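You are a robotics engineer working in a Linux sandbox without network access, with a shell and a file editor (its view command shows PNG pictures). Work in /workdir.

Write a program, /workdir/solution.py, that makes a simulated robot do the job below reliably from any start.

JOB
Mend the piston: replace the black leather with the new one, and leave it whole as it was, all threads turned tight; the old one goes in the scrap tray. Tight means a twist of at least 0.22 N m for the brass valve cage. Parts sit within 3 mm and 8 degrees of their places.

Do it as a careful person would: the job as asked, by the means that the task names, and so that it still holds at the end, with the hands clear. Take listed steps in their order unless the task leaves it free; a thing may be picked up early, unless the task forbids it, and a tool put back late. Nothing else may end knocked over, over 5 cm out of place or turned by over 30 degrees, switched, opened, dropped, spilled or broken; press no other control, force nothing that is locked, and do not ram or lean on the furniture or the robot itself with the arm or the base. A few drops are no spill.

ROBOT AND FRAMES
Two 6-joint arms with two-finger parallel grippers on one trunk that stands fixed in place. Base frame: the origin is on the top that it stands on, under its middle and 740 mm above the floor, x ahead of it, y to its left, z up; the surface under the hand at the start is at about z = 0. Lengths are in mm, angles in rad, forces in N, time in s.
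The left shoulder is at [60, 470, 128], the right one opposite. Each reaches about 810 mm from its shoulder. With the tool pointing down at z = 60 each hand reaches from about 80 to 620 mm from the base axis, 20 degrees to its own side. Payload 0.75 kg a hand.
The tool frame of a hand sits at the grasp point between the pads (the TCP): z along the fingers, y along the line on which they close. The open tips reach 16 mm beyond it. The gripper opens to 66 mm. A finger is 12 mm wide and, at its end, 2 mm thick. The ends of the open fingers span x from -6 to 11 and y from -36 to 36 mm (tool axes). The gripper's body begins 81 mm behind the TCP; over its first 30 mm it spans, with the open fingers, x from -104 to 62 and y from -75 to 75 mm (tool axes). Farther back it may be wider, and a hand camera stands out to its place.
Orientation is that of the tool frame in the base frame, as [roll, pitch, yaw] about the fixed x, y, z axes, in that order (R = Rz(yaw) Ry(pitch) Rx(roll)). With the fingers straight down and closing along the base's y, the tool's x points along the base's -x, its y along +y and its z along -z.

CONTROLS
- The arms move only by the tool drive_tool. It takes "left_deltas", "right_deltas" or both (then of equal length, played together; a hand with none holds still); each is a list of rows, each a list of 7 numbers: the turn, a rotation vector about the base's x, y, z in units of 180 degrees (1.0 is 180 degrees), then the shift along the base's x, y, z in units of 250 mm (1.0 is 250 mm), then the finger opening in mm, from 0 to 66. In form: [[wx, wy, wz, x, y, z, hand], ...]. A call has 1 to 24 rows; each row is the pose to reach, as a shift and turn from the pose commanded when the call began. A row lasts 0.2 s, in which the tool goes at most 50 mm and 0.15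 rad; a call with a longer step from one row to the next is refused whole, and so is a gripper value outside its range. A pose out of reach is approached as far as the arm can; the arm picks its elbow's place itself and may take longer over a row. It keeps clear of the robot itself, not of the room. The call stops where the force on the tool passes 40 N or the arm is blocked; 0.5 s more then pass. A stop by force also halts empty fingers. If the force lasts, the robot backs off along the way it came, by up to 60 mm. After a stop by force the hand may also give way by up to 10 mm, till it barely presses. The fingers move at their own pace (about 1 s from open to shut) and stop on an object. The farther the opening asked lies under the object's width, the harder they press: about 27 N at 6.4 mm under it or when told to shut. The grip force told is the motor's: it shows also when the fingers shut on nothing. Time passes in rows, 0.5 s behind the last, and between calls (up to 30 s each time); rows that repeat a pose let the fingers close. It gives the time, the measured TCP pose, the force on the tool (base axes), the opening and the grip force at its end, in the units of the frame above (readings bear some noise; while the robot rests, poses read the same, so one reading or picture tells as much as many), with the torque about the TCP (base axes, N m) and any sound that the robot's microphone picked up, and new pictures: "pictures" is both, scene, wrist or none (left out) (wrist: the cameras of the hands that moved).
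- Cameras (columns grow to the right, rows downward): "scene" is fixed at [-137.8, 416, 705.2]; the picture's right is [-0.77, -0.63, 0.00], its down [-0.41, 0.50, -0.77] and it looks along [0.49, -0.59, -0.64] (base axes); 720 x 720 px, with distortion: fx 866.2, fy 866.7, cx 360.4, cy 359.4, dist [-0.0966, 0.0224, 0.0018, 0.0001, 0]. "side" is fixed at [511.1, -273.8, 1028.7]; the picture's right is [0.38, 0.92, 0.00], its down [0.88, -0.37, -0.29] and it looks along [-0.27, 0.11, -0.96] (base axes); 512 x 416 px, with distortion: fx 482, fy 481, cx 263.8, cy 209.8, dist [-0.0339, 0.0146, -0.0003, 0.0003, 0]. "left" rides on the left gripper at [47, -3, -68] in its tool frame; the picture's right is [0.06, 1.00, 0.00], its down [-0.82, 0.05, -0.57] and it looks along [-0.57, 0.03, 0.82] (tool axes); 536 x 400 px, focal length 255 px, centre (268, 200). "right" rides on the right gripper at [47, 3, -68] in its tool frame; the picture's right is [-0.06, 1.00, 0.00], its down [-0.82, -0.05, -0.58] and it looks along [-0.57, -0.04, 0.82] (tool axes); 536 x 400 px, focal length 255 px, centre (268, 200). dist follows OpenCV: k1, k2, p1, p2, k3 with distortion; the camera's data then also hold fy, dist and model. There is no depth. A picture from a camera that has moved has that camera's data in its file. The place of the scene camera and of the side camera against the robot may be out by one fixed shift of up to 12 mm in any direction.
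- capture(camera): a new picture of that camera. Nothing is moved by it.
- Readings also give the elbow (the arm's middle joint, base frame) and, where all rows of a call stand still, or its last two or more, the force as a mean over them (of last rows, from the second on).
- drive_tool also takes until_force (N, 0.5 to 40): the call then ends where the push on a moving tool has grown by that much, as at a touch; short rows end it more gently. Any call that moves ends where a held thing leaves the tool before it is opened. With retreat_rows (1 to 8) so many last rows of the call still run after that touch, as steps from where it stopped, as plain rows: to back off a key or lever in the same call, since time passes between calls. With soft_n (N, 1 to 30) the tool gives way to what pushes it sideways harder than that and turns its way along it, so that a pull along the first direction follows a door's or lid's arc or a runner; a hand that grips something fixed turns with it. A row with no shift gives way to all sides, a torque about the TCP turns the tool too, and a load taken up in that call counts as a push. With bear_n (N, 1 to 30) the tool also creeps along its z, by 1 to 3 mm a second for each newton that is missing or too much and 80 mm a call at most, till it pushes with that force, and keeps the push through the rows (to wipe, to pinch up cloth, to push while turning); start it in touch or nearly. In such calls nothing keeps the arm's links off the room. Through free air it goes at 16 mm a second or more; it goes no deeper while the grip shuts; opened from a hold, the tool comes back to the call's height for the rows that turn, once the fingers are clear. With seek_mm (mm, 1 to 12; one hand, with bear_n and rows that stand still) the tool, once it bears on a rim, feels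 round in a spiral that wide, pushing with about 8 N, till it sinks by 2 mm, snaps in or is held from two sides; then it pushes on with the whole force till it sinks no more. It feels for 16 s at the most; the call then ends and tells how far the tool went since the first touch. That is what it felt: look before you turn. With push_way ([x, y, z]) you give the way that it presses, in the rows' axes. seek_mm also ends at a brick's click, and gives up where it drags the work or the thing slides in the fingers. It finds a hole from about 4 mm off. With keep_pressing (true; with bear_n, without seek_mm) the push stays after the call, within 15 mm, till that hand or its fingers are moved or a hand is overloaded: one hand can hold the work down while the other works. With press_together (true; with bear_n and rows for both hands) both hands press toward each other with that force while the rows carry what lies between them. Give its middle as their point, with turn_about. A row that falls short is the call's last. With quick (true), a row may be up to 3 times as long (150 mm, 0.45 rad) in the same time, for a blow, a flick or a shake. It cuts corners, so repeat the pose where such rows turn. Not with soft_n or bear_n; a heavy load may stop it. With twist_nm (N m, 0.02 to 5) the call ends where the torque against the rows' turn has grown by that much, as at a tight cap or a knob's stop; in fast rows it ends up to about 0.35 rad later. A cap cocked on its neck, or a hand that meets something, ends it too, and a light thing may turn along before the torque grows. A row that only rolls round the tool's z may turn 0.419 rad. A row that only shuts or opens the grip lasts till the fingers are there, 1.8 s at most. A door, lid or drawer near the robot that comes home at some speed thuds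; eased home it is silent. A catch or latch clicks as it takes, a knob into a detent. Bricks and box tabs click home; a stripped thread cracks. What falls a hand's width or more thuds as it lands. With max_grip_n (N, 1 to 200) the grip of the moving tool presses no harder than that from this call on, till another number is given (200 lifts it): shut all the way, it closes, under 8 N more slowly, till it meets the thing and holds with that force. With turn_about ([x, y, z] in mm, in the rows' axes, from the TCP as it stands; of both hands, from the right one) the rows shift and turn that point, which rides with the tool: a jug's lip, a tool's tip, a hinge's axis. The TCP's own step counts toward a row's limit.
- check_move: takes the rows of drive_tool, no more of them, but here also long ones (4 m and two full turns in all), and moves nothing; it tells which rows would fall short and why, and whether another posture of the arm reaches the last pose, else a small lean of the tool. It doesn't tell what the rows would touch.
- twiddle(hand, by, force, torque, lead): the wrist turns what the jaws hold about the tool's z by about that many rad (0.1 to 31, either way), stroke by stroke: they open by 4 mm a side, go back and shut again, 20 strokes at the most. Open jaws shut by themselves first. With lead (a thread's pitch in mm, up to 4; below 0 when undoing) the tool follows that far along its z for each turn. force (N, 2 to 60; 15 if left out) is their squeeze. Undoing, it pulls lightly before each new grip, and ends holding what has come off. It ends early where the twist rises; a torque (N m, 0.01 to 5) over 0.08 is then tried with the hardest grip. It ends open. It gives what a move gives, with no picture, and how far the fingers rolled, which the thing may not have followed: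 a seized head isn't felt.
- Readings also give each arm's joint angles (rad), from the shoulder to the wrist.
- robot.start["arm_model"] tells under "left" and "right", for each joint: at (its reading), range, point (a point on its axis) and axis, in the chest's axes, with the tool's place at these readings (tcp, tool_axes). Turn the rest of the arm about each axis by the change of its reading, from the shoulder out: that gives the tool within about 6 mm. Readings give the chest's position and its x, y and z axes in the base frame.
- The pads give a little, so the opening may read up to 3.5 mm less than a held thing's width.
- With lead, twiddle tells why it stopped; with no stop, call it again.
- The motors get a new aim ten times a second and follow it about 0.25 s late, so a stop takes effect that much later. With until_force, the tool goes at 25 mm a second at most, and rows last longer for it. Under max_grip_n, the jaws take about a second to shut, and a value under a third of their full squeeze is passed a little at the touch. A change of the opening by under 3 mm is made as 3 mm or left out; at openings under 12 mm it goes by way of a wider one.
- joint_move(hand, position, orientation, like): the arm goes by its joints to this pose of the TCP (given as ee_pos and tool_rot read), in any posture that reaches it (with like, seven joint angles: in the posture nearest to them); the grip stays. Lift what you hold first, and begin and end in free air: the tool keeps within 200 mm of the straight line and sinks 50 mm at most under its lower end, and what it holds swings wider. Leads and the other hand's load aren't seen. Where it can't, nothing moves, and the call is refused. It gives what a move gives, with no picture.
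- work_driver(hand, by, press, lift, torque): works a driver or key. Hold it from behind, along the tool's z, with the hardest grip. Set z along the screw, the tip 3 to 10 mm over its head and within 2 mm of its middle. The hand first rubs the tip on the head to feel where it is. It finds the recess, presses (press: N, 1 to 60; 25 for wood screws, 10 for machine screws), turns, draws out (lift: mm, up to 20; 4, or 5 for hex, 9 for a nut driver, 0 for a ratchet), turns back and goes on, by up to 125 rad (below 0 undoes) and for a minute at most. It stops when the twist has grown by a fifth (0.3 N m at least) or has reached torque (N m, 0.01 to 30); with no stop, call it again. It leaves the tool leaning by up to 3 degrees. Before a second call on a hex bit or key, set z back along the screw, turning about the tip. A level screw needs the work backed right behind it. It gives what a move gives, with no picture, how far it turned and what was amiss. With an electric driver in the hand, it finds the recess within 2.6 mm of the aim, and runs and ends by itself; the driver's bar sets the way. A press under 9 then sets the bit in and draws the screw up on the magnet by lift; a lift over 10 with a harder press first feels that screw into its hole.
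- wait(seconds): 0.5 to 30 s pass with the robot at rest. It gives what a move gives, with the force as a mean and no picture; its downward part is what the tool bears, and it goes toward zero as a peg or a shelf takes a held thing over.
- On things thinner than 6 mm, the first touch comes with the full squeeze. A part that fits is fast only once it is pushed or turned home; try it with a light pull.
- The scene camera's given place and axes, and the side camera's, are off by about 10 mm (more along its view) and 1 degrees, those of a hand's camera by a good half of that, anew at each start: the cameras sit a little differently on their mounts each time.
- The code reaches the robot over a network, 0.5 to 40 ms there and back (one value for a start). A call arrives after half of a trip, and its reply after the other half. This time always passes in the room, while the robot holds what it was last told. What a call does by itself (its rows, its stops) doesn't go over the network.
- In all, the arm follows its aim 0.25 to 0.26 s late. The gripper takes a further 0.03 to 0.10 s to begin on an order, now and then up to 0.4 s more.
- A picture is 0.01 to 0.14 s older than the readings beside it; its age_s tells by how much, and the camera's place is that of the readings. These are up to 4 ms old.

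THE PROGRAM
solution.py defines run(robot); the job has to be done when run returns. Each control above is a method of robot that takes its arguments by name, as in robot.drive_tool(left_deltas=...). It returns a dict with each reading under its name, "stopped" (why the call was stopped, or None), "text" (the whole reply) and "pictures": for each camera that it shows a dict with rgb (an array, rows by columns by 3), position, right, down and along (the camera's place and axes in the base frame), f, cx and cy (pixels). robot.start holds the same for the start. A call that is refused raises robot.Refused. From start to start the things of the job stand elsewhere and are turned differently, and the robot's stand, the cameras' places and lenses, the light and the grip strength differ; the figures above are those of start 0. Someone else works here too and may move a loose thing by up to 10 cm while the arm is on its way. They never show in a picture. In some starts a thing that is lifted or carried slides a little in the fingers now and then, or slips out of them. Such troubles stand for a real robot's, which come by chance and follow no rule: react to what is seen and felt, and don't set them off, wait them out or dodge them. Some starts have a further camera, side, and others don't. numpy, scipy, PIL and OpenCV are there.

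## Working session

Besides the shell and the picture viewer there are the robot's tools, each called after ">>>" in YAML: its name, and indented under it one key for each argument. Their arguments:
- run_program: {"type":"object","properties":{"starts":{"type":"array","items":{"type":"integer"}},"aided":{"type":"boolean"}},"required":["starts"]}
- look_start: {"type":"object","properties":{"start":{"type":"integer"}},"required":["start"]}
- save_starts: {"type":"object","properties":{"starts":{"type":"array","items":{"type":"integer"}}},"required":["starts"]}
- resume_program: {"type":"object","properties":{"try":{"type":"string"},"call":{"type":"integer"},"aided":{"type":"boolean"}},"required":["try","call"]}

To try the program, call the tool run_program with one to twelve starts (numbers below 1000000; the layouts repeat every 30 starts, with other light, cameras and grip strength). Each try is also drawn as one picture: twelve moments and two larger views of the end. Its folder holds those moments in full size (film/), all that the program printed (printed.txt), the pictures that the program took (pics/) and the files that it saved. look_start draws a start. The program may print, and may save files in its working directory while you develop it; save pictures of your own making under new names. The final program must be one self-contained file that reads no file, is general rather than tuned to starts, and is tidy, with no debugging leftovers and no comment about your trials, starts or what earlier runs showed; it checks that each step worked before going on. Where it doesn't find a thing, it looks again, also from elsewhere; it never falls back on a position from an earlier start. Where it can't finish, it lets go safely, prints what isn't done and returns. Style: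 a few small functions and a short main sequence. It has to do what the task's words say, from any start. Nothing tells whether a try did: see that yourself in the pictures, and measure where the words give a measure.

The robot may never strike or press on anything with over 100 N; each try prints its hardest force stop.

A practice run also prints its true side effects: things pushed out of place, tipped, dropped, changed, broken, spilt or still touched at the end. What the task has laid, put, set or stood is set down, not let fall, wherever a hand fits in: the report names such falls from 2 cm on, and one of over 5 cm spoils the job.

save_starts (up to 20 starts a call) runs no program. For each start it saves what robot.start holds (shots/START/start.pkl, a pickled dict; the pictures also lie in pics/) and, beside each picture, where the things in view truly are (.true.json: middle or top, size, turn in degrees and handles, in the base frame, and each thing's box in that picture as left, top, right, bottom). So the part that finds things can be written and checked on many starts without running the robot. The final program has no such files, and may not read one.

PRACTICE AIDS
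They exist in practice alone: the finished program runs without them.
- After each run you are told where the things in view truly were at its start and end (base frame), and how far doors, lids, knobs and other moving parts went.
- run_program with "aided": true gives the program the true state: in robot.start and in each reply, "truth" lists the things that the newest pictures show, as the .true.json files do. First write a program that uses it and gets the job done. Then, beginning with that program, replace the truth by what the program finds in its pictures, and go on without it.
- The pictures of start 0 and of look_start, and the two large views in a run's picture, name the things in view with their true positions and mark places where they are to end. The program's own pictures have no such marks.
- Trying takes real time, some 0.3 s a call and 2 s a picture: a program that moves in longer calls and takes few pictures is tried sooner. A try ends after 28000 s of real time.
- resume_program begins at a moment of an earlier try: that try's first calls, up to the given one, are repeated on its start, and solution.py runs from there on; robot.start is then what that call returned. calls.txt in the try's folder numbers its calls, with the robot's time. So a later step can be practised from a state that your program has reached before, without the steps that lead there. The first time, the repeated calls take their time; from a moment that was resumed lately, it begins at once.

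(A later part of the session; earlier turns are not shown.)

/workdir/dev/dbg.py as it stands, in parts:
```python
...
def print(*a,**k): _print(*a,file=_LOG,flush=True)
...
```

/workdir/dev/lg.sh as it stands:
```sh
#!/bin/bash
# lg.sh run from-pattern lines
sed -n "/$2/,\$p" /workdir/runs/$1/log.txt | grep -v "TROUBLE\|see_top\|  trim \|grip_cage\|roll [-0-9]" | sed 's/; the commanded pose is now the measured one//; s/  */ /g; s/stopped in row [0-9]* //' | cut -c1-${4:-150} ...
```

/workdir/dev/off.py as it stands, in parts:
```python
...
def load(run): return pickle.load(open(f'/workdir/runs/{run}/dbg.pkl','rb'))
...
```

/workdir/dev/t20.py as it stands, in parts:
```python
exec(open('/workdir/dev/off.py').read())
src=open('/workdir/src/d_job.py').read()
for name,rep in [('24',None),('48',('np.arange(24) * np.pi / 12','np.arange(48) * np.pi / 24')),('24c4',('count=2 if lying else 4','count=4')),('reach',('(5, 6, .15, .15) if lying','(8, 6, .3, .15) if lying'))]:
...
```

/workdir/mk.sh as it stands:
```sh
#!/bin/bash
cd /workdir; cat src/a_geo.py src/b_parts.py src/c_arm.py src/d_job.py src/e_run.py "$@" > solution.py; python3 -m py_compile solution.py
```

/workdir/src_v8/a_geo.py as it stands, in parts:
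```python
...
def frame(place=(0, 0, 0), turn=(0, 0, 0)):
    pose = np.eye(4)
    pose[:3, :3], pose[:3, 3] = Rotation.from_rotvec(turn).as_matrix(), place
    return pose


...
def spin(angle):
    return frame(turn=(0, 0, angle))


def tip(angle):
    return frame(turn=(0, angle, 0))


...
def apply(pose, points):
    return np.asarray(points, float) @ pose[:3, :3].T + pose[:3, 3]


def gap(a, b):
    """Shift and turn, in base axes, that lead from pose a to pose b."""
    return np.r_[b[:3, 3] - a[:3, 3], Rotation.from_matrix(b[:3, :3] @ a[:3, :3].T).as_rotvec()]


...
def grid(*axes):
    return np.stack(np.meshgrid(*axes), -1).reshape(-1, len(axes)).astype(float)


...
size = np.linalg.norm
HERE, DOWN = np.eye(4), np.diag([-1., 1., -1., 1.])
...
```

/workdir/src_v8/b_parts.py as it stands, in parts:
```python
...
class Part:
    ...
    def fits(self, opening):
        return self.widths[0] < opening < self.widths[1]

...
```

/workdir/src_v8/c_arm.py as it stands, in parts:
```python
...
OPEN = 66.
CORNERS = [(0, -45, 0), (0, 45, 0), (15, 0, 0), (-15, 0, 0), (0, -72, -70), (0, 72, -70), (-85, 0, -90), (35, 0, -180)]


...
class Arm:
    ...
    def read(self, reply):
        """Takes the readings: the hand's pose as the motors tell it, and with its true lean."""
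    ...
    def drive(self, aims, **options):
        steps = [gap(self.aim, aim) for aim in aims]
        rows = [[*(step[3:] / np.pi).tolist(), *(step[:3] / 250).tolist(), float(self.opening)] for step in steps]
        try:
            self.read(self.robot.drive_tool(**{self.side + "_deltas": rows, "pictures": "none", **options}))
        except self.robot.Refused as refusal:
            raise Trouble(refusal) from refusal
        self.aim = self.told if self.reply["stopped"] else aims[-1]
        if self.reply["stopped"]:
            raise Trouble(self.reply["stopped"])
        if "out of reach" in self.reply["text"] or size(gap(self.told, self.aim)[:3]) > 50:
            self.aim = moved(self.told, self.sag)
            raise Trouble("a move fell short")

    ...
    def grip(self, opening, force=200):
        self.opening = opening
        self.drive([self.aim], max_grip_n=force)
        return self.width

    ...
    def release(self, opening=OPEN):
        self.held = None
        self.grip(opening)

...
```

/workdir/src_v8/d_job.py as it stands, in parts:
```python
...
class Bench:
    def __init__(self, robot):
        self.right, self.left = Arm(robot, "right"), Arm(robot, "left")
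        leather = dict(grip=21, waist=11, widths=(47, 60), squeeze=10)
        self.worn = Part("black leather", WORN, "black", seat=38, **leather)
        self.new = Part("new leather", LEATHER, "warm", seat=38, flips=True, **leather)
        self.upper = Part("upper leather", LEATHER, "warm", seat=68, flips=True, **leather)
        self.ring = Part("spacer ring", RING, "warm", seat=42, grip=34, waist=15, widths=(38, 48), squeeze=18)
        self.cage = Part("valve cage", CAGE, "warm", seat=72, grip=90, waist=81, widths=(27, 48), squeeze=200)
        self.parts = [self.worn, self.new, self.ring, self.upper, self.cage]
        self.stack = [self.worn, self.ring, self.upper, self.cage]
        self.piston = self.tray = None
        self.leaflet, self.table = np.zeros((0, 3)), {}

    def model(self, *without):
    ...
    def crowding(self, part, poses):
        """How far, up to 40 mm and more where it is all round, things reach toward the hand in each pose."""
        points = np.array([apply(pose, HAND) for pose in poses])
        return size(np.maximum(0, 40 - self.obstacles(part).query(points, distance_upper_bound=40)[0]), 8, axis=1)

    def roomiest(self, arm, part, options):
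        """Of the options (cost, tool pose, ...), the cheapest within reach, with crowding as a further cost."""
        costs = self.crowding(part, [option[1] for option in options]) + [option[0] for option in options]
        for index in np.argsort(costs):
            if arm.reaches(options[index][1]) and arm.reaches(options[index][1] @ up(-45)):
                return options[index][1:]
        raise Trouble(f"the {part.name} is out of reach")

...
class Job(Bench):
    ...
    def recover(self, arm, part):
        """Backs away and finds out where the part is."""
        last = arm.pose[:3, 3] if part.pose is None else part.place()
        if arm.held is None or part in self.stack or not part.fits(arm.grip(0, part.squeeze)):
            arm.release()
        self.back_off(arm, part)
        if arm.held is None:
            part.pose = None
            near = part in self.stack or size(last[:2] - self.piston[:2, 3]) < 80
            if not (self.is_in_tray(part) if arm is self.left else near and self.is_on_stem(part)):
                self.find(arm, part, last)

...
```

>>> run_program:
  starts: [600,631,662,693,724,755,786,817,848,879,920,951]

```text
start 600: the program ran to its end; ended at 998 s after 662 calls; force stops 0; side effects: none; picture: runs/042_start600/film.png
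truly, at the start (base frame, mm): piston body middle [295.0, -120.0, 61.0], turned -90.0 degrees; new leather middle [154.0, -170.0, 9.0], turned 58.0 degrees; brass spacer ring middle [295.0, -120.0, 55.0], turned -90.0 degrees; new leather middle [295.0, -120.0, 77.0], turned -90.0 degrees; brass poppet middle [295.0, -120.0, 109.0], turned -90.0 degrees; brass valve cage middle [295.0, -120.0, 116.0], turned -90.0 degrees; black leather middle [295.0, -120.0, 47.0], turned -90.0 degrees; scrap tray top [352.0, 121.0, 4.0], turned -7.0 degrees; scrap tray middle [352.0, 121.0, 15.0], turned -97.0 degrees; piston leaflet middle [536.0, -428.0, 133.0], turned -95.0 degrees
truly, at the end (base frame, mm): piston body middle [295.0, -120.0, 61.0], turned -93.0 degrees; new leather middle [295.0, -120.0, 47.0], turned -47.0 degrees; brass spacer ring middle [295.0, -120.0, 55.0], turned -81.0 degrees; new leather middle [294.0, -120.0, 77.0], turned -87.0 degrees; brass poppet middle [295.0, -120.0, 109.0], turned -93.0 degrees; brass valve cage middle [295.0, -120.0, 116.0], turned -129.0 degrees; black leather middle [350.0, 116.0, 13.0], turned 72.0 degrees; scrap tray top [352.0, 121.0, 4.0], turned -7.0 degrees; piston leaflet middle [536.0, -428.0, 133.0], turned -95.0 degrees; scrap tray middle [352.0, 121.0, 15.0], turned -97.0 degrees
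The piston is mended and tight, and the black leather is in the scrap tray.

start 631: the program ran to its end; ended at 1008 s after 677 calls; force stops 0; side effects: none; picture: runs/042_start631/film.png
truly, at the start (base frame, mm): piston body middle [295.0, -120.0, 61.0], turned -90.0 degrees; new leather middle [219.0, -283.0, 9.0], turned -19.0 degrees; brass spacer ring middle [295.0, -120.0, 55.0], turned -90.0 degrees; new leather middle [295.0, -120.0, 77.0], turned -90.0 degrees; brass poppet middle [295.0, -120.0, 109.0], turned -90.0 degrees; brass valve cage middle [295.0, -120.0, 116.0], turned -90.0 degrees; black leather middle [295.0, -120.0, 47.0], turned -90.0 degrees; scrap tray top [352.0, 77.0, 4.0], turned -5.0 degrees; scrap tray middle [352.0, 77.0, 15.0], turned -95.0 degrees; piston leaflet middle [514.0, -372.0, 133.0], turned -84.0 degrees
truly, at the end (base frame, mm): piston body middle [295.0, -120.0, 61.0], turned -92.0 degrees; new leather middle [295.0, -119.0, 47.0], turned -53.0 degrees; brass spacer ring middle [295.0, -119.0, 55.0], turned -88.0 degrees; new leather middle [295.0, -121.0, 77.0], turned -80.0 degrees; brass poppet middle [296.0, -120.0, 109.0], turned -92.0 degrees; brass valve cage middle [295.0, -120.0, 116.0], turned 60.0 degrees; black leather middle [355.0, 80.0, 13.0], turned 34.0 degrees; scrap tray top [351.0, 81.0, 4.0], turned -5.0 degrees; piston leaflet middle [514.0, -372.0, 133.0], turned -84.0 degrees; scrap tray middle [351.0, 81.0, 15.0], turned -95.0 degrees
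The piston is mended and tight, and the black leather is in the scrap tray.

start 662: the program ran to its end; ended at 952 s after 635 calls; force stops 0; side effects: none; picture: runs/042_start662/film.png
truly, at the start (base frame, mm): piston body middle [295.0, -120.0, 61.0], turned -90.0 degrees; new leather middle [199.0, -260.0, 9.0], turned -61.0 degrees; brass spacer ring middle [295.0, -120.0, 55.0], turned -90.0 degrees; new leather middle [295.0, -120.0, 77.0], turned -90.0 degrees; brass poppet middle [295.0, -120.0, 109.0], turned -90.0 degrees; brass valve cage middle [295.0, -120.0, 116.0], turned -90.0 degrees; black leather middle [295.0, -120.0, 47.0], turned -90.0 degrees; scrap tray top [458.0, 167.0, 4.0], turned 14.0 degrees; scrap tray middle [458.0, 167.0, 15.0], turned -76.0 degrees; piston leaflet middle [510.0, -450.0, 133.0], turned -90.0 degrees
truly, at the end (base frame, mm): piston body middle [295.0, -120.0, 61.0], turned -93.0 degrees; new leather middle [294.0, -121.0, 47.0], turned -92.0 degrees; brass spacer ring middle [295.0, -121.0, 55.0], turned -89.0 degrees; new leather middle [296.0, -120.0, 77.0], turned -87.0 degrees; brass poppet middle [295.0, -119.0, 109.0], turned -92.0 degrees; brass valve cage middle [295.0, -120.0, 116.0], turned -84.0 degrees; black leather middle [458.0, 163.0, 13.0], turned 85.0 degrees; scrap tray top [459.0, 166.0, 4.0], turned 14.0 degrees; piston leaflet middle [510.0, -450.0, 133.0], turned -90.0 degrees; scrap tray middle [459.0, 166.0, 15.0], turned -76.0 degrees
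The piston is mended and tight, and the black leather is in the scrap tray.

start 693: the program ran to its end; ended at 964 s after 645 calls; force stops 0; side effects: none; picture: runs/042_start693/film.png
truly, at the start (base frame, mm): piston body middle [245.0, -70.0, 61.0], turned -90.0 degrees; new leather middle [178.0, -248.0, 9.0], turned -153.0 degrees; brass spacer ring middle [245.0, -70.0, 55.0], turned -90.0 degrees; new leather middle [245.0, -70.0, 77.0], turned -90.0 degrees; brass poppet middle [245.0, -70.0, 109.0], turned -90.0 degrees; brass valve cage middle [245.0, -70.0, 116.0], turned -90.0 degrees; black leather middle [245.0, -70.0, 47.0], turned -90.0 degrees; scrap tray top [382.0, 135.0, 4.0], turned 4.0 degrees; scrap tray middle [382.0, 135.0, 15.0], turned -86.0 degrees; piston leaflet middle [480.0, -298.0, 133.0], turned -88.0 degrees
truly, at the end (base frame, mm): piston body middle [245.0, -70.0, 61.0], turned -93.0 degrees; new leather middle [245.0, -71.0, 47.0], turned 167.0 degrees; brass spacer ring middle [245.0, -70.0, 55.0], turned -22.0 degrees; new leather middle [245.0, -71.0, 77.0], turned -102.0 degrees; brass poppet middle [245.0, -70.0, 109.0], turned -96.0 degrees; brass valve cage middle [245.0, -70.0, 116.0], turned 45.0 degrees; black leather middle [381.0, 130.0, 13.0], turned -119.0 degrees; scrap tray top [382.0, 135.0, 4.0], turned 4.0 degrees; piston leaflet middle [480.0, -298.0, 133.0], turned -88.0 degrees; scrap tray middle [382.0, 135.0, 15.0], turned -86.0 degrees
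The piston is mended and tight, and the black leather is in the scrap tray.

start 724: the program ran to its end; ended at 955 s after 657 calls; force stops 0; side effects: none; picture: runs/042_start724/film.png
truly, at the start (base frame, mm): piston body middle [345.0, -70.0, 61.0], turned -90.0 degrees; new leather middle [261.0, -259.0, 9.0], turned 66.0 degrees; brass spacer ring middle [345.0, -70.0, 55.0], turned -90.0 degrees; new leather middle [345.0, -70.0, 77.0], turned -90.0 degrees; brass poppet middle [345.0, -70.0, 109.0], turned -90.0 degrees; brass valve cage middle [345.0, -70.0, 116.0], turned -90.0 degrees; black leather middle [345.0, -70.0, 47.0], turned -90.0 degrees; scrap tray top [515.0, 182.0, 4.0], turned 15.0 degrees; piston leaflet middle [557.0, -179.0, 133.0], turned -88.0 degrees; scrap tray middle [515.0, 182.0, 15.0], turned -75.0 degrees
truly, at the end (base frame, mm): piston body middle [345.0, -70.0, 61.0], turned -93.0 degrees; new leather middle [344.0, -70.0, 47.0], turned 56.0 degrees; brass spacer ring middle [346.0, -69.0, 55.0], turned -92.0 degrees; new leather middle [344.0, -70.0, 77.0], turned -92.0 degrees; brass poppet middle [345.0, -69.0, 109.0], turned -93.0 degrees; brass valve cage middle [345.0, -70.0, 116.0], turned 71.0 degrees; black leather middle [519.0, 178.0, 13.0], turned 60.0 degrees; scrap tray top [515.0, 182.0, 4.0], turned 15.0 degrees; piston leaflet middle [557.0, -179.0, 133.0], turned -88.0 degrees
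The piston is mended and tight, and the black leather is in the scrap tray.

start 755: the program ran to its end; ended at 959 s after 648 calls; force stops 0; side effects: none; picture: runs/042_start755/film.png
truly, at the start (base frame, mm): piston body middle [295.0, -120.0, 61.0], turned -90.0 degrees; new leather middle [179.0, -126.0, 9.0], turned 20.0 degrees; brass spacer ring middle [295.0, -120.0, 55.0], turned -90.0 degrees; new leather middle [295.0, -120.0, 77.0], turned -90.0 degrees; brass poppet middle [295.0, -120.0, 109.0], turned -90.0 degrees; brass valve cage middle [295.0, -120.0, 116.0], turned -90.0 degrees; black leather middle [295.0, -120.0, 47.0], turned -90.0 degrees; scrap tray top [284.0, 135.0, 4.0], turned 23.0 degrees; scrap tray middle [284.0, 135.0, 15.0], turned -67.0 degrees; piston leaflet middle [538.0, -455.0, 133.0], turned -87.0 degrees
truly, at the end (base frame, mm): piston body middle [295.0, -120.0, 61.0], turned -93.0 degrees; new leather middle [295.0, -119.0, 47.0], turned -54.0 degrees; brass spacer ring middle [295.0, -120.0, 55.0], turned -90.0 degrees; new leather middle [295.0, -119.0, 77.0], turned -90.0 degrees; brass poppet middle [295.0, -120.0, 109.0], turned -93.0 degrees; brass valve cage middle [295.0, -120.0, 116.0], turned 51.0 degrees; black leather middle [286.0, 125.0, 13.0], turned 85.0 degrees; scrap tray top [287.0, 129.0, 4.0], turned 23.0 degrees; piston leaflet middle [538.0, -455.0, 133.0], turned -87.0 degrees; scrap tray middle [287.0, 129.0, 15.0], turned -67.0 degrees
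The piston is mended and tight, and the black leather is in the scrap tray.

start 786: the program ran to its end; ended at 1075 s after 720 calls; force stops 0; side effects: none; picture: runs/042_start786/film.png
truly, at the start (base frame, mm): piston body middle [345.0, -170.0, 61.0], turned -90.0 degrees; new leather middle [291.0, -354.0, 9.0], turned 145.0 degrees; brass spacer ring middle [345.0, -170.0, 55.0], turned -90.0 degrees; new leather middle [345.0, -170.0, 77.0], turned -90.0 degrees; brass poppet middle [345.0, -170.0, 109.0], turned -90.0 degrees; brass valve cage middle [345.0, -170.0, 116.0], turned -90.0 degrees; black leather middle [345.0, -170.0, 47.0], turned -90.0 degrees; scrap tray top [415.0, 193.0, 4.0], turned 29.0 degrees; scrap tray middle [415.0, 193.0, 15.0], turned -61.0 degrees; piston leaflet middle [568.0, -472.0, 133.0], turned -91.0 degrees
truly, at the end (base frame, mm): piston body middle [345.0, -170.0, 61.0], turned -93.0 degrees; new leather middle [345.0, -170.0, 47.0], turned 127.0 degrees; brass spacer ring middle [346.0, -170.0, 55.0], turned -95.0 degrees; new leather middle [345.0, -170.0, 77.0], turned -99.0 degrees; brass poppet middle [345.0, -170.0, 109.0], turned -91.0 degrees; brass valve cage middle [345.0, -170.0, 116.0], turned 27.0 degrees; black leather middle [414.0, 194.0, 13.0], turned 76.0 degrees; scrap tray top [412.0, 197.0, 4.0], turned 29.0 degrees; scrap tray middle [412.0, 197.0, 15.0], turned -61.0 degrees; piston leaflet middle [568.0, -472.0, 133.0], turned -91.0 degrees
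Setback: stopped in row 6 (right hand): the held thing left the tool; the commanded pose is now the measured one.
The piston is mended and tight, and the black leather is in the scrap tray.

start 817: the program ran to its end; ended at 939 s after 640 calls; force stops 0; side effects: none; picture: runs/042_start817/film.png
truly, at the start (base frame, mm): piston body middle [345.0, -170.0, 61.0], turned -90.0 degrees; new leather middle [230.0, -282.0, 9.0], turned -48.0 degrees; brass spacer ring middle [345.0, -170.0, 55.0], turned -90.0 degrees; new leather middle [345.0, -170.0, 77.0], turned -90.0 degrees; brass poppet middle [345.0, -170.0, 109.0], turned -90.0 degrees; brass valve cage middle [345.0, -170.0, 116.0], turned -90.0 degrees; black leather middle [345.0, -170.0, 47.0], turned -90.0 degrees; scrap tray top [318.0, 138.0, 4.0], turned 3.0 degrees; piston leaflet middle [531.0, -459.0, 133.0], turned -82.0 degrees; scrap tray middle [318.0, 138.0, 15.0], turned -87.0 degrees
truly, at the end (base frame, mm): piston body middle [345.0, -170.0, 61.0], turned -93.0 degrees; new leather middle [345.0, -170.0, 47.0], turned -78.0 degrees; brass spacer ring middle [345.0, -170.0, 55.0], turned -104.0 degrees; new leather middle [344.0, -170.0, 77.0], turned -82.0 degrees; brass poppet middle [345.0, -171.0, 109.0], turned -93.0 degrees; brass valve cage middle [345.0, -170.0, 116.0], turned 147.0 degrees; black leather middle [313.0, 142.0, 13.0], turned 67.0 degrees; scrap tray top [318.0, 141.0, 4.0], turned 3.0 degrees; piston leaflet middle [531.0, -459.0, 133.0], turned -82.0 degrees; scrap tray middle [318.0, 141.0, 15.0], turned -87.0 degrees
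The piston is mended and tight, and the black leather is in the scrap tray.

start 848: the program ran to its end; ended at 956 s after 638 calls; force stops 0; side effects: none; picture: runs/042_start848/film.png
truly, at the start (base frame, mm): piston body middle [295.0, -120.0, 61.0], turned -90.0 degrees; new leather middle [185.0, -190.0, 9.0], turned 29.0 degrees; brass spacer ring middle [295.0, -120.0, 55.0], turned -90.0 degrees; new leather middle [295.0, -120.0, 77.0], turned -90.0 degrees; brass poppet middle [295.0, -120.0, 109.0], turned -90.0 degrees; brass valve cage middle [295.0, -120.0, 116.0], turned -90.0 degrees; black leather middle [295.0, -120.0, 47.0], turned -90.0 degrees; scrap tray top [259.0, 97.0, 4.0], turned 27.0 degrees; piston leaflet middle [473.0, -464.0, 133.0], turned -103.0 degrees; scrap tray middle [259.0, 97.0, 15.0], turned -63.0 degrees
truly, at the end (base frame, mm): piston body middle [295.0, -120.0, 61.0], turned -93.0 degrees; new leather middle [295.0, -120.0, 47.0], turned -80.0 degrees; brass spacer ring middle [295.0, -120.0, 55.0], turned -82.0 degrees; new leather middle [295.0, -120.0, 77.0], turned -85.0 degrees; brass poppet middle [295.0, -120.0, 109.0], turned -94.0 degrees; brass valve cage middle [295.0, -120.0, 116.0], turned 49.0 degrees; black leather middle [261.0, 94.0, 13.0], turned -103.0 degrees; scrap tray top [259.0, 98.0, 4.0], turned 27.0 degrees; piston leaflet middle [473.0, -464.0, 133.0], turned -103.0 degrees; scrap tray middle [259.0, 98.0, 15.0], turned -63.0 degrees
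The piston is mended and tight, and the black leather is in the scrap tray.

start 879: the program ran to its end; ended at 936 s after 625 calls; force stops 0; side effects: none; picture: runs/042_start879/film.png
truly, at the start (base frame, mm): piston body middle [295.0, -170.0, 61.0], turned -90.0 degrees; new leather middle [212.0, -264.0, 9.0], turned -126.0 degrees; brass spacer ring middle [295.0, -170.0, 55.0], turned -90.0 degrees; new leather middle [295.0, -170.0, 77.0], turned -90.0 degrees; brass poppet middle [295.0, -170.0, 109.0], turned -90.0 degrees; brass valve cage middle [295.0, -170.0, 116.0], turned -90.0 degrees; black leather middle [295.0, -170.0, 47.0], turned -90.0 degrees; scrap tray top [362.0, 33.0, 4.0], turned 16.0 degrees; scrap tray middle [362.0, 33.0, 15.0], turned -74.0 degrees; piston leaflet middle [474.0, -529.0, 133.0], turned -104.0 degrees
truly, at the end (base frame, mm): piston body middle [295.0, -170.0, 61.0], turned -93.0 degrees; new leather middle [295.0, -171.0, 47.0], turned -87.0 degrees; brass spacer ring middle [295.0, -171.0, 55.0], turned -92.0 degrees; new leather middle [295.0, -171.0, 77.0], turned -155.0 degrees; brass poppet middle [295.0, -170.0, 109.0], turned -93.0 degrees; brass valve cage middle [295.0, -170.0, 116.0], turned 156.0 degrees; black leather middle [363.0, 31.0, 13.0], turned 97.0 degrees; scrap tray top [362.0, 34.0, 4.0], turned 16.0 degrees; piston leaflet middle [474.0, -529.0, 133.0], turned -104.0 degrees
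The piston is mended and tight, and the black leather is in the scrap tray.

start 920: the program ran to its end; ended at 595 s after 327 calls; force stops 0; side effects: none; picture: runs/042_start920/film.png
truly, at the start (base frame, mm): piston body middle [245.0, -170.0, 61.0], turned -90.0 degrees; new leather middle [211.0, -376.0, 9.0], turned -48.0 degrees; brass spacer ring middle [245.0, -170.0, 55.0], turned -90.0 degrees; new leather middle [245.0, -170.0, 77.0], turned -90.0 degrees; brass poppet middle [245.0, -170.0, 109.0], turned -90.0 degrees; brass valve cage middle [245.0, -170.0, 116.0], turned -90.0 degrees; black leather middle [245.0, -170.0, 47.0], turned -90.0 degrees; scrap tray top [456.0, 147.0, 4.0], turned -18.0 degrees; piston leaflet middle [410.0, -546.0, 133.0], turned -78.0 degrees; scrap tray middle [456.0, 147.0, 15.0], turned -108.0 degrees
truly, at the end (base frame, mm): piston body middle [245.0, -170.0, 61.0], turned -89.0 degrees; new leather middle [211.0, -376.0, 9.0], turned -48.0 degrees; brass spacer ring middle [334.0, -16.0, 13.0], turned -53.0 degrees; new leather middle [81.0, -211.0, 9.0], turned -26.0 degrees; brass poppet middle [246.0, -169.0, 109.0], turned -89.0 degrees; brass valve cage middle [394.0, -152.0, 45.0], turned -41.0 degrees; black leather middle [186.0, 0.0, 9.0], turned -38.0 degrees; scrap tray top [456.0, 147.0, 4.0], turned -18.0 degrees; piston leaflet middle [410.0, -546.0, 133.0], turned -78.0 degrees; scrap tray middle [456.0, 147.0, 15.0], turned -108.0 degrees
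Setback: a move fell short.
Setback: a move fell short.
Setback: a move fell short.
Setback: a move fell short.
Setback: a move fell short.
Setback: a move fell short.
Setback: a move fell short.
Stopped: every try with the new leather failed. Not done: mount the new leather, mount the spacer ring, mount the upper leather, mount the valve cage, scrap the black leather.

start 951: the program ran to its end; ended at 968 s after 636 calls; force stops 0; side effects: none; picture: runs/042_start951/film.png
truly, at the start (base frame, mm): piston body middle [295.0, -120.0, 61.0], turned -90.0 degrees; new leather middle [205.0, -279.0, 9.0], turned -55.0 degrees; brass spacer ring middle [295.0, -120.0, 55.0], turned -90.0 degrees; new leather middle [295.0, -120.0, 77.0], turned -90.0 degrees; brass poppet middle [295.0, -120.0, 109.0], turned -90.0 degrees; brass valve cage middle [295.0, -120.0, 116.0], turned -90.0 degrees; black leather middle [295.0, -120.0, 47.0], turned -90.0 degrees; scrap tray top [346.0, 104.0, 4.0], turned -35.0 degrees; scrap tray middle [346.0, 104.0, 15.0], turned -125.0 degrees; piston leaflet middle [526.0, -355.0, 133.0], turned -83.0 degrees
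truly, at the end (base frame, mm): piston body middle [295.0, -120.0, 61.0], turned -92.0 degrees; new leather middle [295.0, -120.0, 47.0], turned -80.0 degrees; brass spacer ring middle [295.0, -120.0, 55.0], turned -88.0 degrees; new leather middle [295.0, -120.0, 77.0], turned -85.0 degrees; brass poppet middle [294.0, -120.0, 109.0], turned -93.0 degrees; brass valve cage middle [295.0, -120.0, 116.0], turned -76.0 degrees; black leather middle [350.0, 104.0, 13.0], turned -92.0 degrees; scrap tray top [346.0, 105.0, 4.0], turned -35.0 degrees; piston leaflet middle [526.0, -355.0, 133.0], turned -83.0 degrees; scrap tray middle [346.0, 105.0, 15.0], turned -125.0 degrees
The piston is mended and tight, and the black leather is in the scrap tray.
```

```bash
cd /workdir && ./mk.sh dev/dbg.py dev/x1.py
```

```text
(no output)
```

>>> run_program:
  starts: [920]
  aided: true

```text
start 920: the program ran to its end; ended at 981 s after 643 calls; force stops 0; side effects: none; picture: runs/043_start920/film.png
truly, at the start (base frame, mm): piston body middle [245.0, -170.0, 61.0], turned -90.0 degrees; new leather middle [211.0, -376.0, 9.0], turned -48.0 degrees; brass spacer ring middle [245.0, -170.0, 55.0], turned -90.0 degrees; new leather middle [245.0, -170.0, 77.0], turned -90.0 degrees; brass poppet middle [245.0, -170.0, 109.0], turned -90.0 degrees; brass valve cage middle [245.0, -170.0, 116.0], turned -90.0 degrees; black leather middle [245.0, -170.0, 47.0], turned -90.0 degrees; scrap tray top [456.0, 147.0, 4.0], turned -18.0 degrees; piston leaflet middle [410.0, -546.0, 133.0], turned -78.0 degrees; scrap tray middle [456.0, 147.0, 15.0], turned -108.0 degrees
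truly, at the end (base frame, mm): piston body middle [245.0, -170.0, 61.0], turned -93.0 degrees; new leather middle [245.0, -169.0, 47.0], turned -63.0 degrees; brass spacer ring middle [244.0, -170.0, 55.0], turned -92.0 degrees; new leather middle [244.0, -170.0, 77.0], turned -91.0 degrees; brass poppet middle [246.0, -170.0, 109.0], turned -92.0 degrees; brass valve cage middle [245.0, -170.0, 116.0], turned -73.0 degrees; black leather middle [460.0, 147.0, 13.0], turned 23.0 degrees; scrap tray top [456.0, 146.0, 4.0], turned -18.0 degrees; piston leaflet middle [410.0, -546.0, 133.0], turned -78.0 degrees; scrap tray middle [456.0, 146.0, 15.0], turned -108.0 degrees
.8  0. ] yaw -107  0.7s
The piston is mended and tight, and the black leather is in the scrap tray.
```

```bash
cd /workdir && dev/lg.sh 043_start920 "mount new" 14 330; grep "trim" runs/043_start920/log.txt | tail -1
```

```text
mount new leather call 244 t=434
 -> roomiest [ 209.5 -373.8 22.7] tilt[0.1 0.4] inv yaw 102 crowding 34
 [33/v30] spot<pick_up<fetch m=0.88 [ 209.5 -374.9 0.2] tilt[-0.2 -0.6] yaw -0 stances [0.88, 0.57, 0] 0.2s
 -> roomiest [ 211.1 -374. 21.2] tilt[-0.2 -0.6] inv yaw 32 crowding 39
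 -> width 52.9
 [34/v31] see_held<thread_on<mount m=0.79 [ 243.1 -171.5 136.9] tilt[0.5 0.7] yaw 24 held [ 1.8 -0.1 21.4] tilt[ 0.5 -0. ] inv yaw -0 oval 0.025 0.5s
 [36/v32] see_on_stem<mount<run m=0.77 [ 242. -171.1 38.1] tilt[0.3 0.1] yaw 24 h=36.8 0.1s
mount spacer ring call 291 t=495
 -> roomiest [335.9 -16.2 34.3] tilt[ 0.1 -0.4] inv yaw 59 crowding 0
 [37/v33] spot<pick_up<fetch m=0.79 [334.7 -18.8 0.4] tilt[0.1 0.6] yaw 0 stances [0.79, 0, 0] 0.1s
 -> roomiest [335.8 -16.8 34.4] tilt[0.1 0.6] inv yaw 59 crowding 0
 -> width 44.6
 [38/v34] see_held<thread_on<mount m=0.84 [ 244.1 -171.6 140. ] tilt[-1. -0.2] yaw 24 held [ 0.7 0. 32.3] tilt[-0.9 0.2] inv yaw -0 oval 0.000 0.2s
 [40/v35] see_on_stem<mount<run m=0.68 [ 241.8 -172.5 43.6] tilt[-0.1 0.3] yaw 24 h=41.5 0.1s
  trim scrap<run m=0.26 [462.4 156.8  -4.4] tilt[-0.1 -3.6] yaw -107 -> [462.2 146.1  -2.4] skew [-2.9 -2.   0. ]
```

```bash
cd /workdir && sed -n '236,268p' runs/042_start920/calls.txt | tr '\n' ';' | sed 's/ drive_tool//g'; echo; python3 - <<'EOF'
import glob,json
fs=sorted(glob.glob('runs/042_start920/pics/*_right.json'),key=lambda f:int(f.split('/')[-1].split('_')[0]))
for f in fs[-16:]:
    j=json.load(open(f)); print(f.split('/')[-1][:3],[round(x) for x in j['position']],[round(x,2) for x in j['along']])
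EOF
```

```text
236 420.9 s;237 421.9 s;238 423.0 s;239 423.9 s;240 424.9 s;241 426.2 s;242 426.9 s;243 428.8 s;244 432.8 s;245 435.1 s;246 436.0 s;247 436.8 s;248 440.9 s;249 442.1 s;250 443.2 s;251 443.9 s;252 447.5 s;253 449.4 s;254 453.4 s;255 454.1 s;256 457.0 s;257 459.1 s;258 459.9 s;259 463.8 s;260 464.8 s;261 465.9 s;262 467.0 s;263 467.8 s;264 471.3 s;265 473.3 s;266 477.2 s;267 477.9 s;268 480.8 s;
250 [202, -186, 218] [0.52, 0.2, -0.83]
269 [174, -46, 114] [0.15, 0.54, -0.83]
284 [177, -44, 124] [0.15, 0.54, -0.83]
289 [173, -396, 136] [0.48, 0.28, -0.83]
298 [199, -382, 409] [0.39, 0.24, -0.89]
301 [174, -399, 132] [0.48, 0.29, -0.83]
311 [196, -382, 409] [0.39, 0.25, -0.89]
314 [173, -399, 135] [0.49, 0.29, -0.83]
324 [199, -384, 409] [0.39, 0.25, -0.89]
327 [176, -398, 136] [0.48, 0.3, -0.82]
337 [197, -384, 409] [0.39, 0.27, -0.88]
340 [176, -398, 135] [0.47, 0.28, -0.83]
350 [198, -387, 406] [0.39, 0.29, -0.88]
353 [173, -396, 135] [0.48, 0.28, -0.83]
363 [199, -387, 407] [0.38, 0.3, -0.87]
367 [175, -398, 134] [0.48, 0.3, -0.83]
```

```bash
cd /workdir && printf 'def run(robot):\n    print(robot.start["text"][:900])\n' > solution.py
```

```text
(no output)
```

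>>> resume_program:
  try: "042_start920"
  call: 250

```text
start 920: the program ran to its end; ended at 443 s after 0 calls; force stops 0; side effects: none; picture: runs/044_start920/film.png
truly, at the start (base frame, mm): piston body middle [245.0, -170.0, 61.0], turned -90.0 degrees; new leather middle [211.0, -376.0, 9.0], turned -48.0 degrees; brass spacer ring middle [245.0, -170.0, 55.0], turned -90.0 degrees; new leather middle [245.0, -170.0, 77.0], turned -90.0 degrees; brass poppet middle [245.0, -170.0, 109.0], turned -90.0 degrees; brass valve cage middle [245.0, -170.0, 116.0], turned -90.0 degrees; black leather middle [245.0, -170.0, 47.0], turned -90.0 degrees; scrap tray top [456.0, 147.0, 4.0], turned -18.0 degrees; piston leaflet middle [410.0, -546.0, 133.0], turned -78.0 degrees; scrap tray middle [456.0, 147.0, 15.0], turned -108.0 degrees
truly, at the end (base frame, mm): piston body middle [245.0, -170.0, 61.0], turned -89.0 degrees; new leather middle [211.0, -376.0, 9.0], turned -48.0 degrees; brass spacer ring middle [334.0, -16.0, 13.0], turned -53.0 degrees; new leather middle [81.0, -211.0, 9.0], turned -26.0 degrees; brass poppet middle [246.0, -169.0, 109.0], turned -89.0 degrees; brass valve cage middle [394.0, -152.0, 45.0], turned -41.0 degrees; black leather middle [186.0, 0.0, 9.0], turned -38.0 degrees; scrap tray top [456.0, 147.0, 4.0], turned -18.0 degrees; piston leaflet middle [410.0, -546.0, 133.0], turned -78.0 degrees; scrap tray middle [456.0, 147.0, 15.0], turned -108.0 degrees
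time_s: 443.2
left_ee_pos: [254.0, 401.6, 303.2]
left_tool_rot: [3.134, 0.007, 3.136]
left_contact_force: [0.7, -0.6, 0.1]
left_torque: [-0.01, 0.02, 0.01]
left_grip_width: 66.0
left_finger_force: 0.0
left_joint angles: [0.349, -0.473, 0.0, 1.772, -0.009, 1.84, 0.34]
left_elbow: [-19.1, 499.1, 422.1]
right_ee_pos: [209.7, -372.4, 43.2]
right_tool_rot: [3.121, 0.028, -1.349]
right_contact_force: [0.4, 0.9, 5.1]
right_torque: [-0.13, 0.35, -0.06]
right_grip_width: 66.0
right_finger_force: 0.0
right_joint angles: [0.541, -0.375, 0.0, 2.615, 0.04, 0.913, -1.278]
right_elbow: [12.8, -497.9, 429.0]
right hand out of reach, approached as far as the arm can: row 3 (row 3: the arm would meet the robot's body; short by 3.0 mm and 0.0 rad)
right joints allow a turn about the tool's z of: [2.967, -1.745]
chest position: [-0.1, -0.1, 128.0]
chest axes: [[1.0, 0.0, 0.0], [0.0, 1.0, 0.0], [0.0, 0.0, 1.
```

```bash
cd /workdir && python3 - <<'EOF'
def sub(p,pairs):
    s=open(p).read()
    for a,b in pairs:
        assert s.count(a)==1,(p,a)
        s=s.replace(a,b)
    open(p,'w').write(s)
sub('src/c_arm.py',[('''CORNERS = [(0, -45, 0), (0, 45, 0), (15, 0, 0), (-15, 0, 0), (0, -72, -70), (0, 72, -70), (-85, 0, -90), (35, 0, -180)]
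''','''CORNERS = np.vstack([grid([-12, 12], [-48, 48], [0]), grid([-15, 15], [-80, 80], [-70]), (-92, 0, -90), (37, 0, -180)])
''')])
sub('src/d_job.py',[('''        self.leaflet, self.table = np.zeros((0, 3)), {}
''','''        self.leaflet, self.table, self.failed = np.zeros((0, 3)), {}, []
'''),
('''        """Of the options (cost, tool pose, ...), the cheapest within reach, with crowding as a further cost."""
        costs = self.crowding(part, [option[1] for option in options]) + [option[0] for option in options]
''','''        """Of the options (cost, tool pose, ...), the cheapest within reach; crowding and failures add to the cost."""
        poses = [option[1] for option in options]
        costs = self.crowding(part, poses) + [option[0] for option in options]
        for failed in self.failed:
            costs += [20 * (size(gap(failed, pose) / [60, 60, 120, .4, .4, .4]) < 1) for pose in poses]
'''),
('''        if arm.held is None or part in self.stack or not part.fits(arm.grip(0, part.squeeze)):
            arm.release()
''','''        slipped = arm.held is not None and not part.fits(arm.grip(0, part.squeeze))
        if not slipped:
            self.failed.append(arm.goal)
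        if slipped or arm.held is None or part in self.stack:
            arm.release()
''')])
EOF
cat > /tmp/p.py <<'EOF'
import pickle,re,numpy as np
exec(open('src/a_geo.py').read()); exec([l for l in open('src/c_arm.py') if l.startswith('CORNERS')][0])
for roll in (0,.5,1,1.28,1.5,2,2.6):
    print(roll,[int(min(r for r in np.arange(300,79,-2) if size(apply(frame((r,0,20))@tip(-lean)@spin(roll)@DOWN,CORNERS)[:,:2],axis=1).min()>113)) for lean in (-.6,-.4,-.2,0,.2)])
EOF
python3 /tmp/p.py; awk 'length>120 {print FILENAME":"FNR": "length}' src/*.py
```

```text
0 [114, 114, 116, 152, 186]
0.5 [136, 138, 140, 146, 180]
1 [152, 156, 170, 186, 198]
1.28 [154, 160, 180, 194, 206]
1.5 [154, 160, 178, 194, 206]
2 [154, 158, 176, 192, 204]
2.6 [138, 142, 162, 182, 198]
```

```bash
cd /workdir && python3 - <<'EOF'
p='src/c_arm.py'; s=open(p).read()
a=[l for l in s.split('\n') if l.startswith('CORNERS')][0]
s=s.replace(a,'''CORNERS = np.vstack([grid([-14, 14], [-48, 0, 48], [0]), grid([-15, 15], [-80, 80], [-70]),
                     (-92, 0, -90), (37, 0, -180)])  # of the hand, in the tool frame''')
open(p,'w').write(s)
EOF
./mk.sh; python3 -c "import solution"; rm -rf src_v9; cp -r src src_v9
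```

```text
(no output)
```

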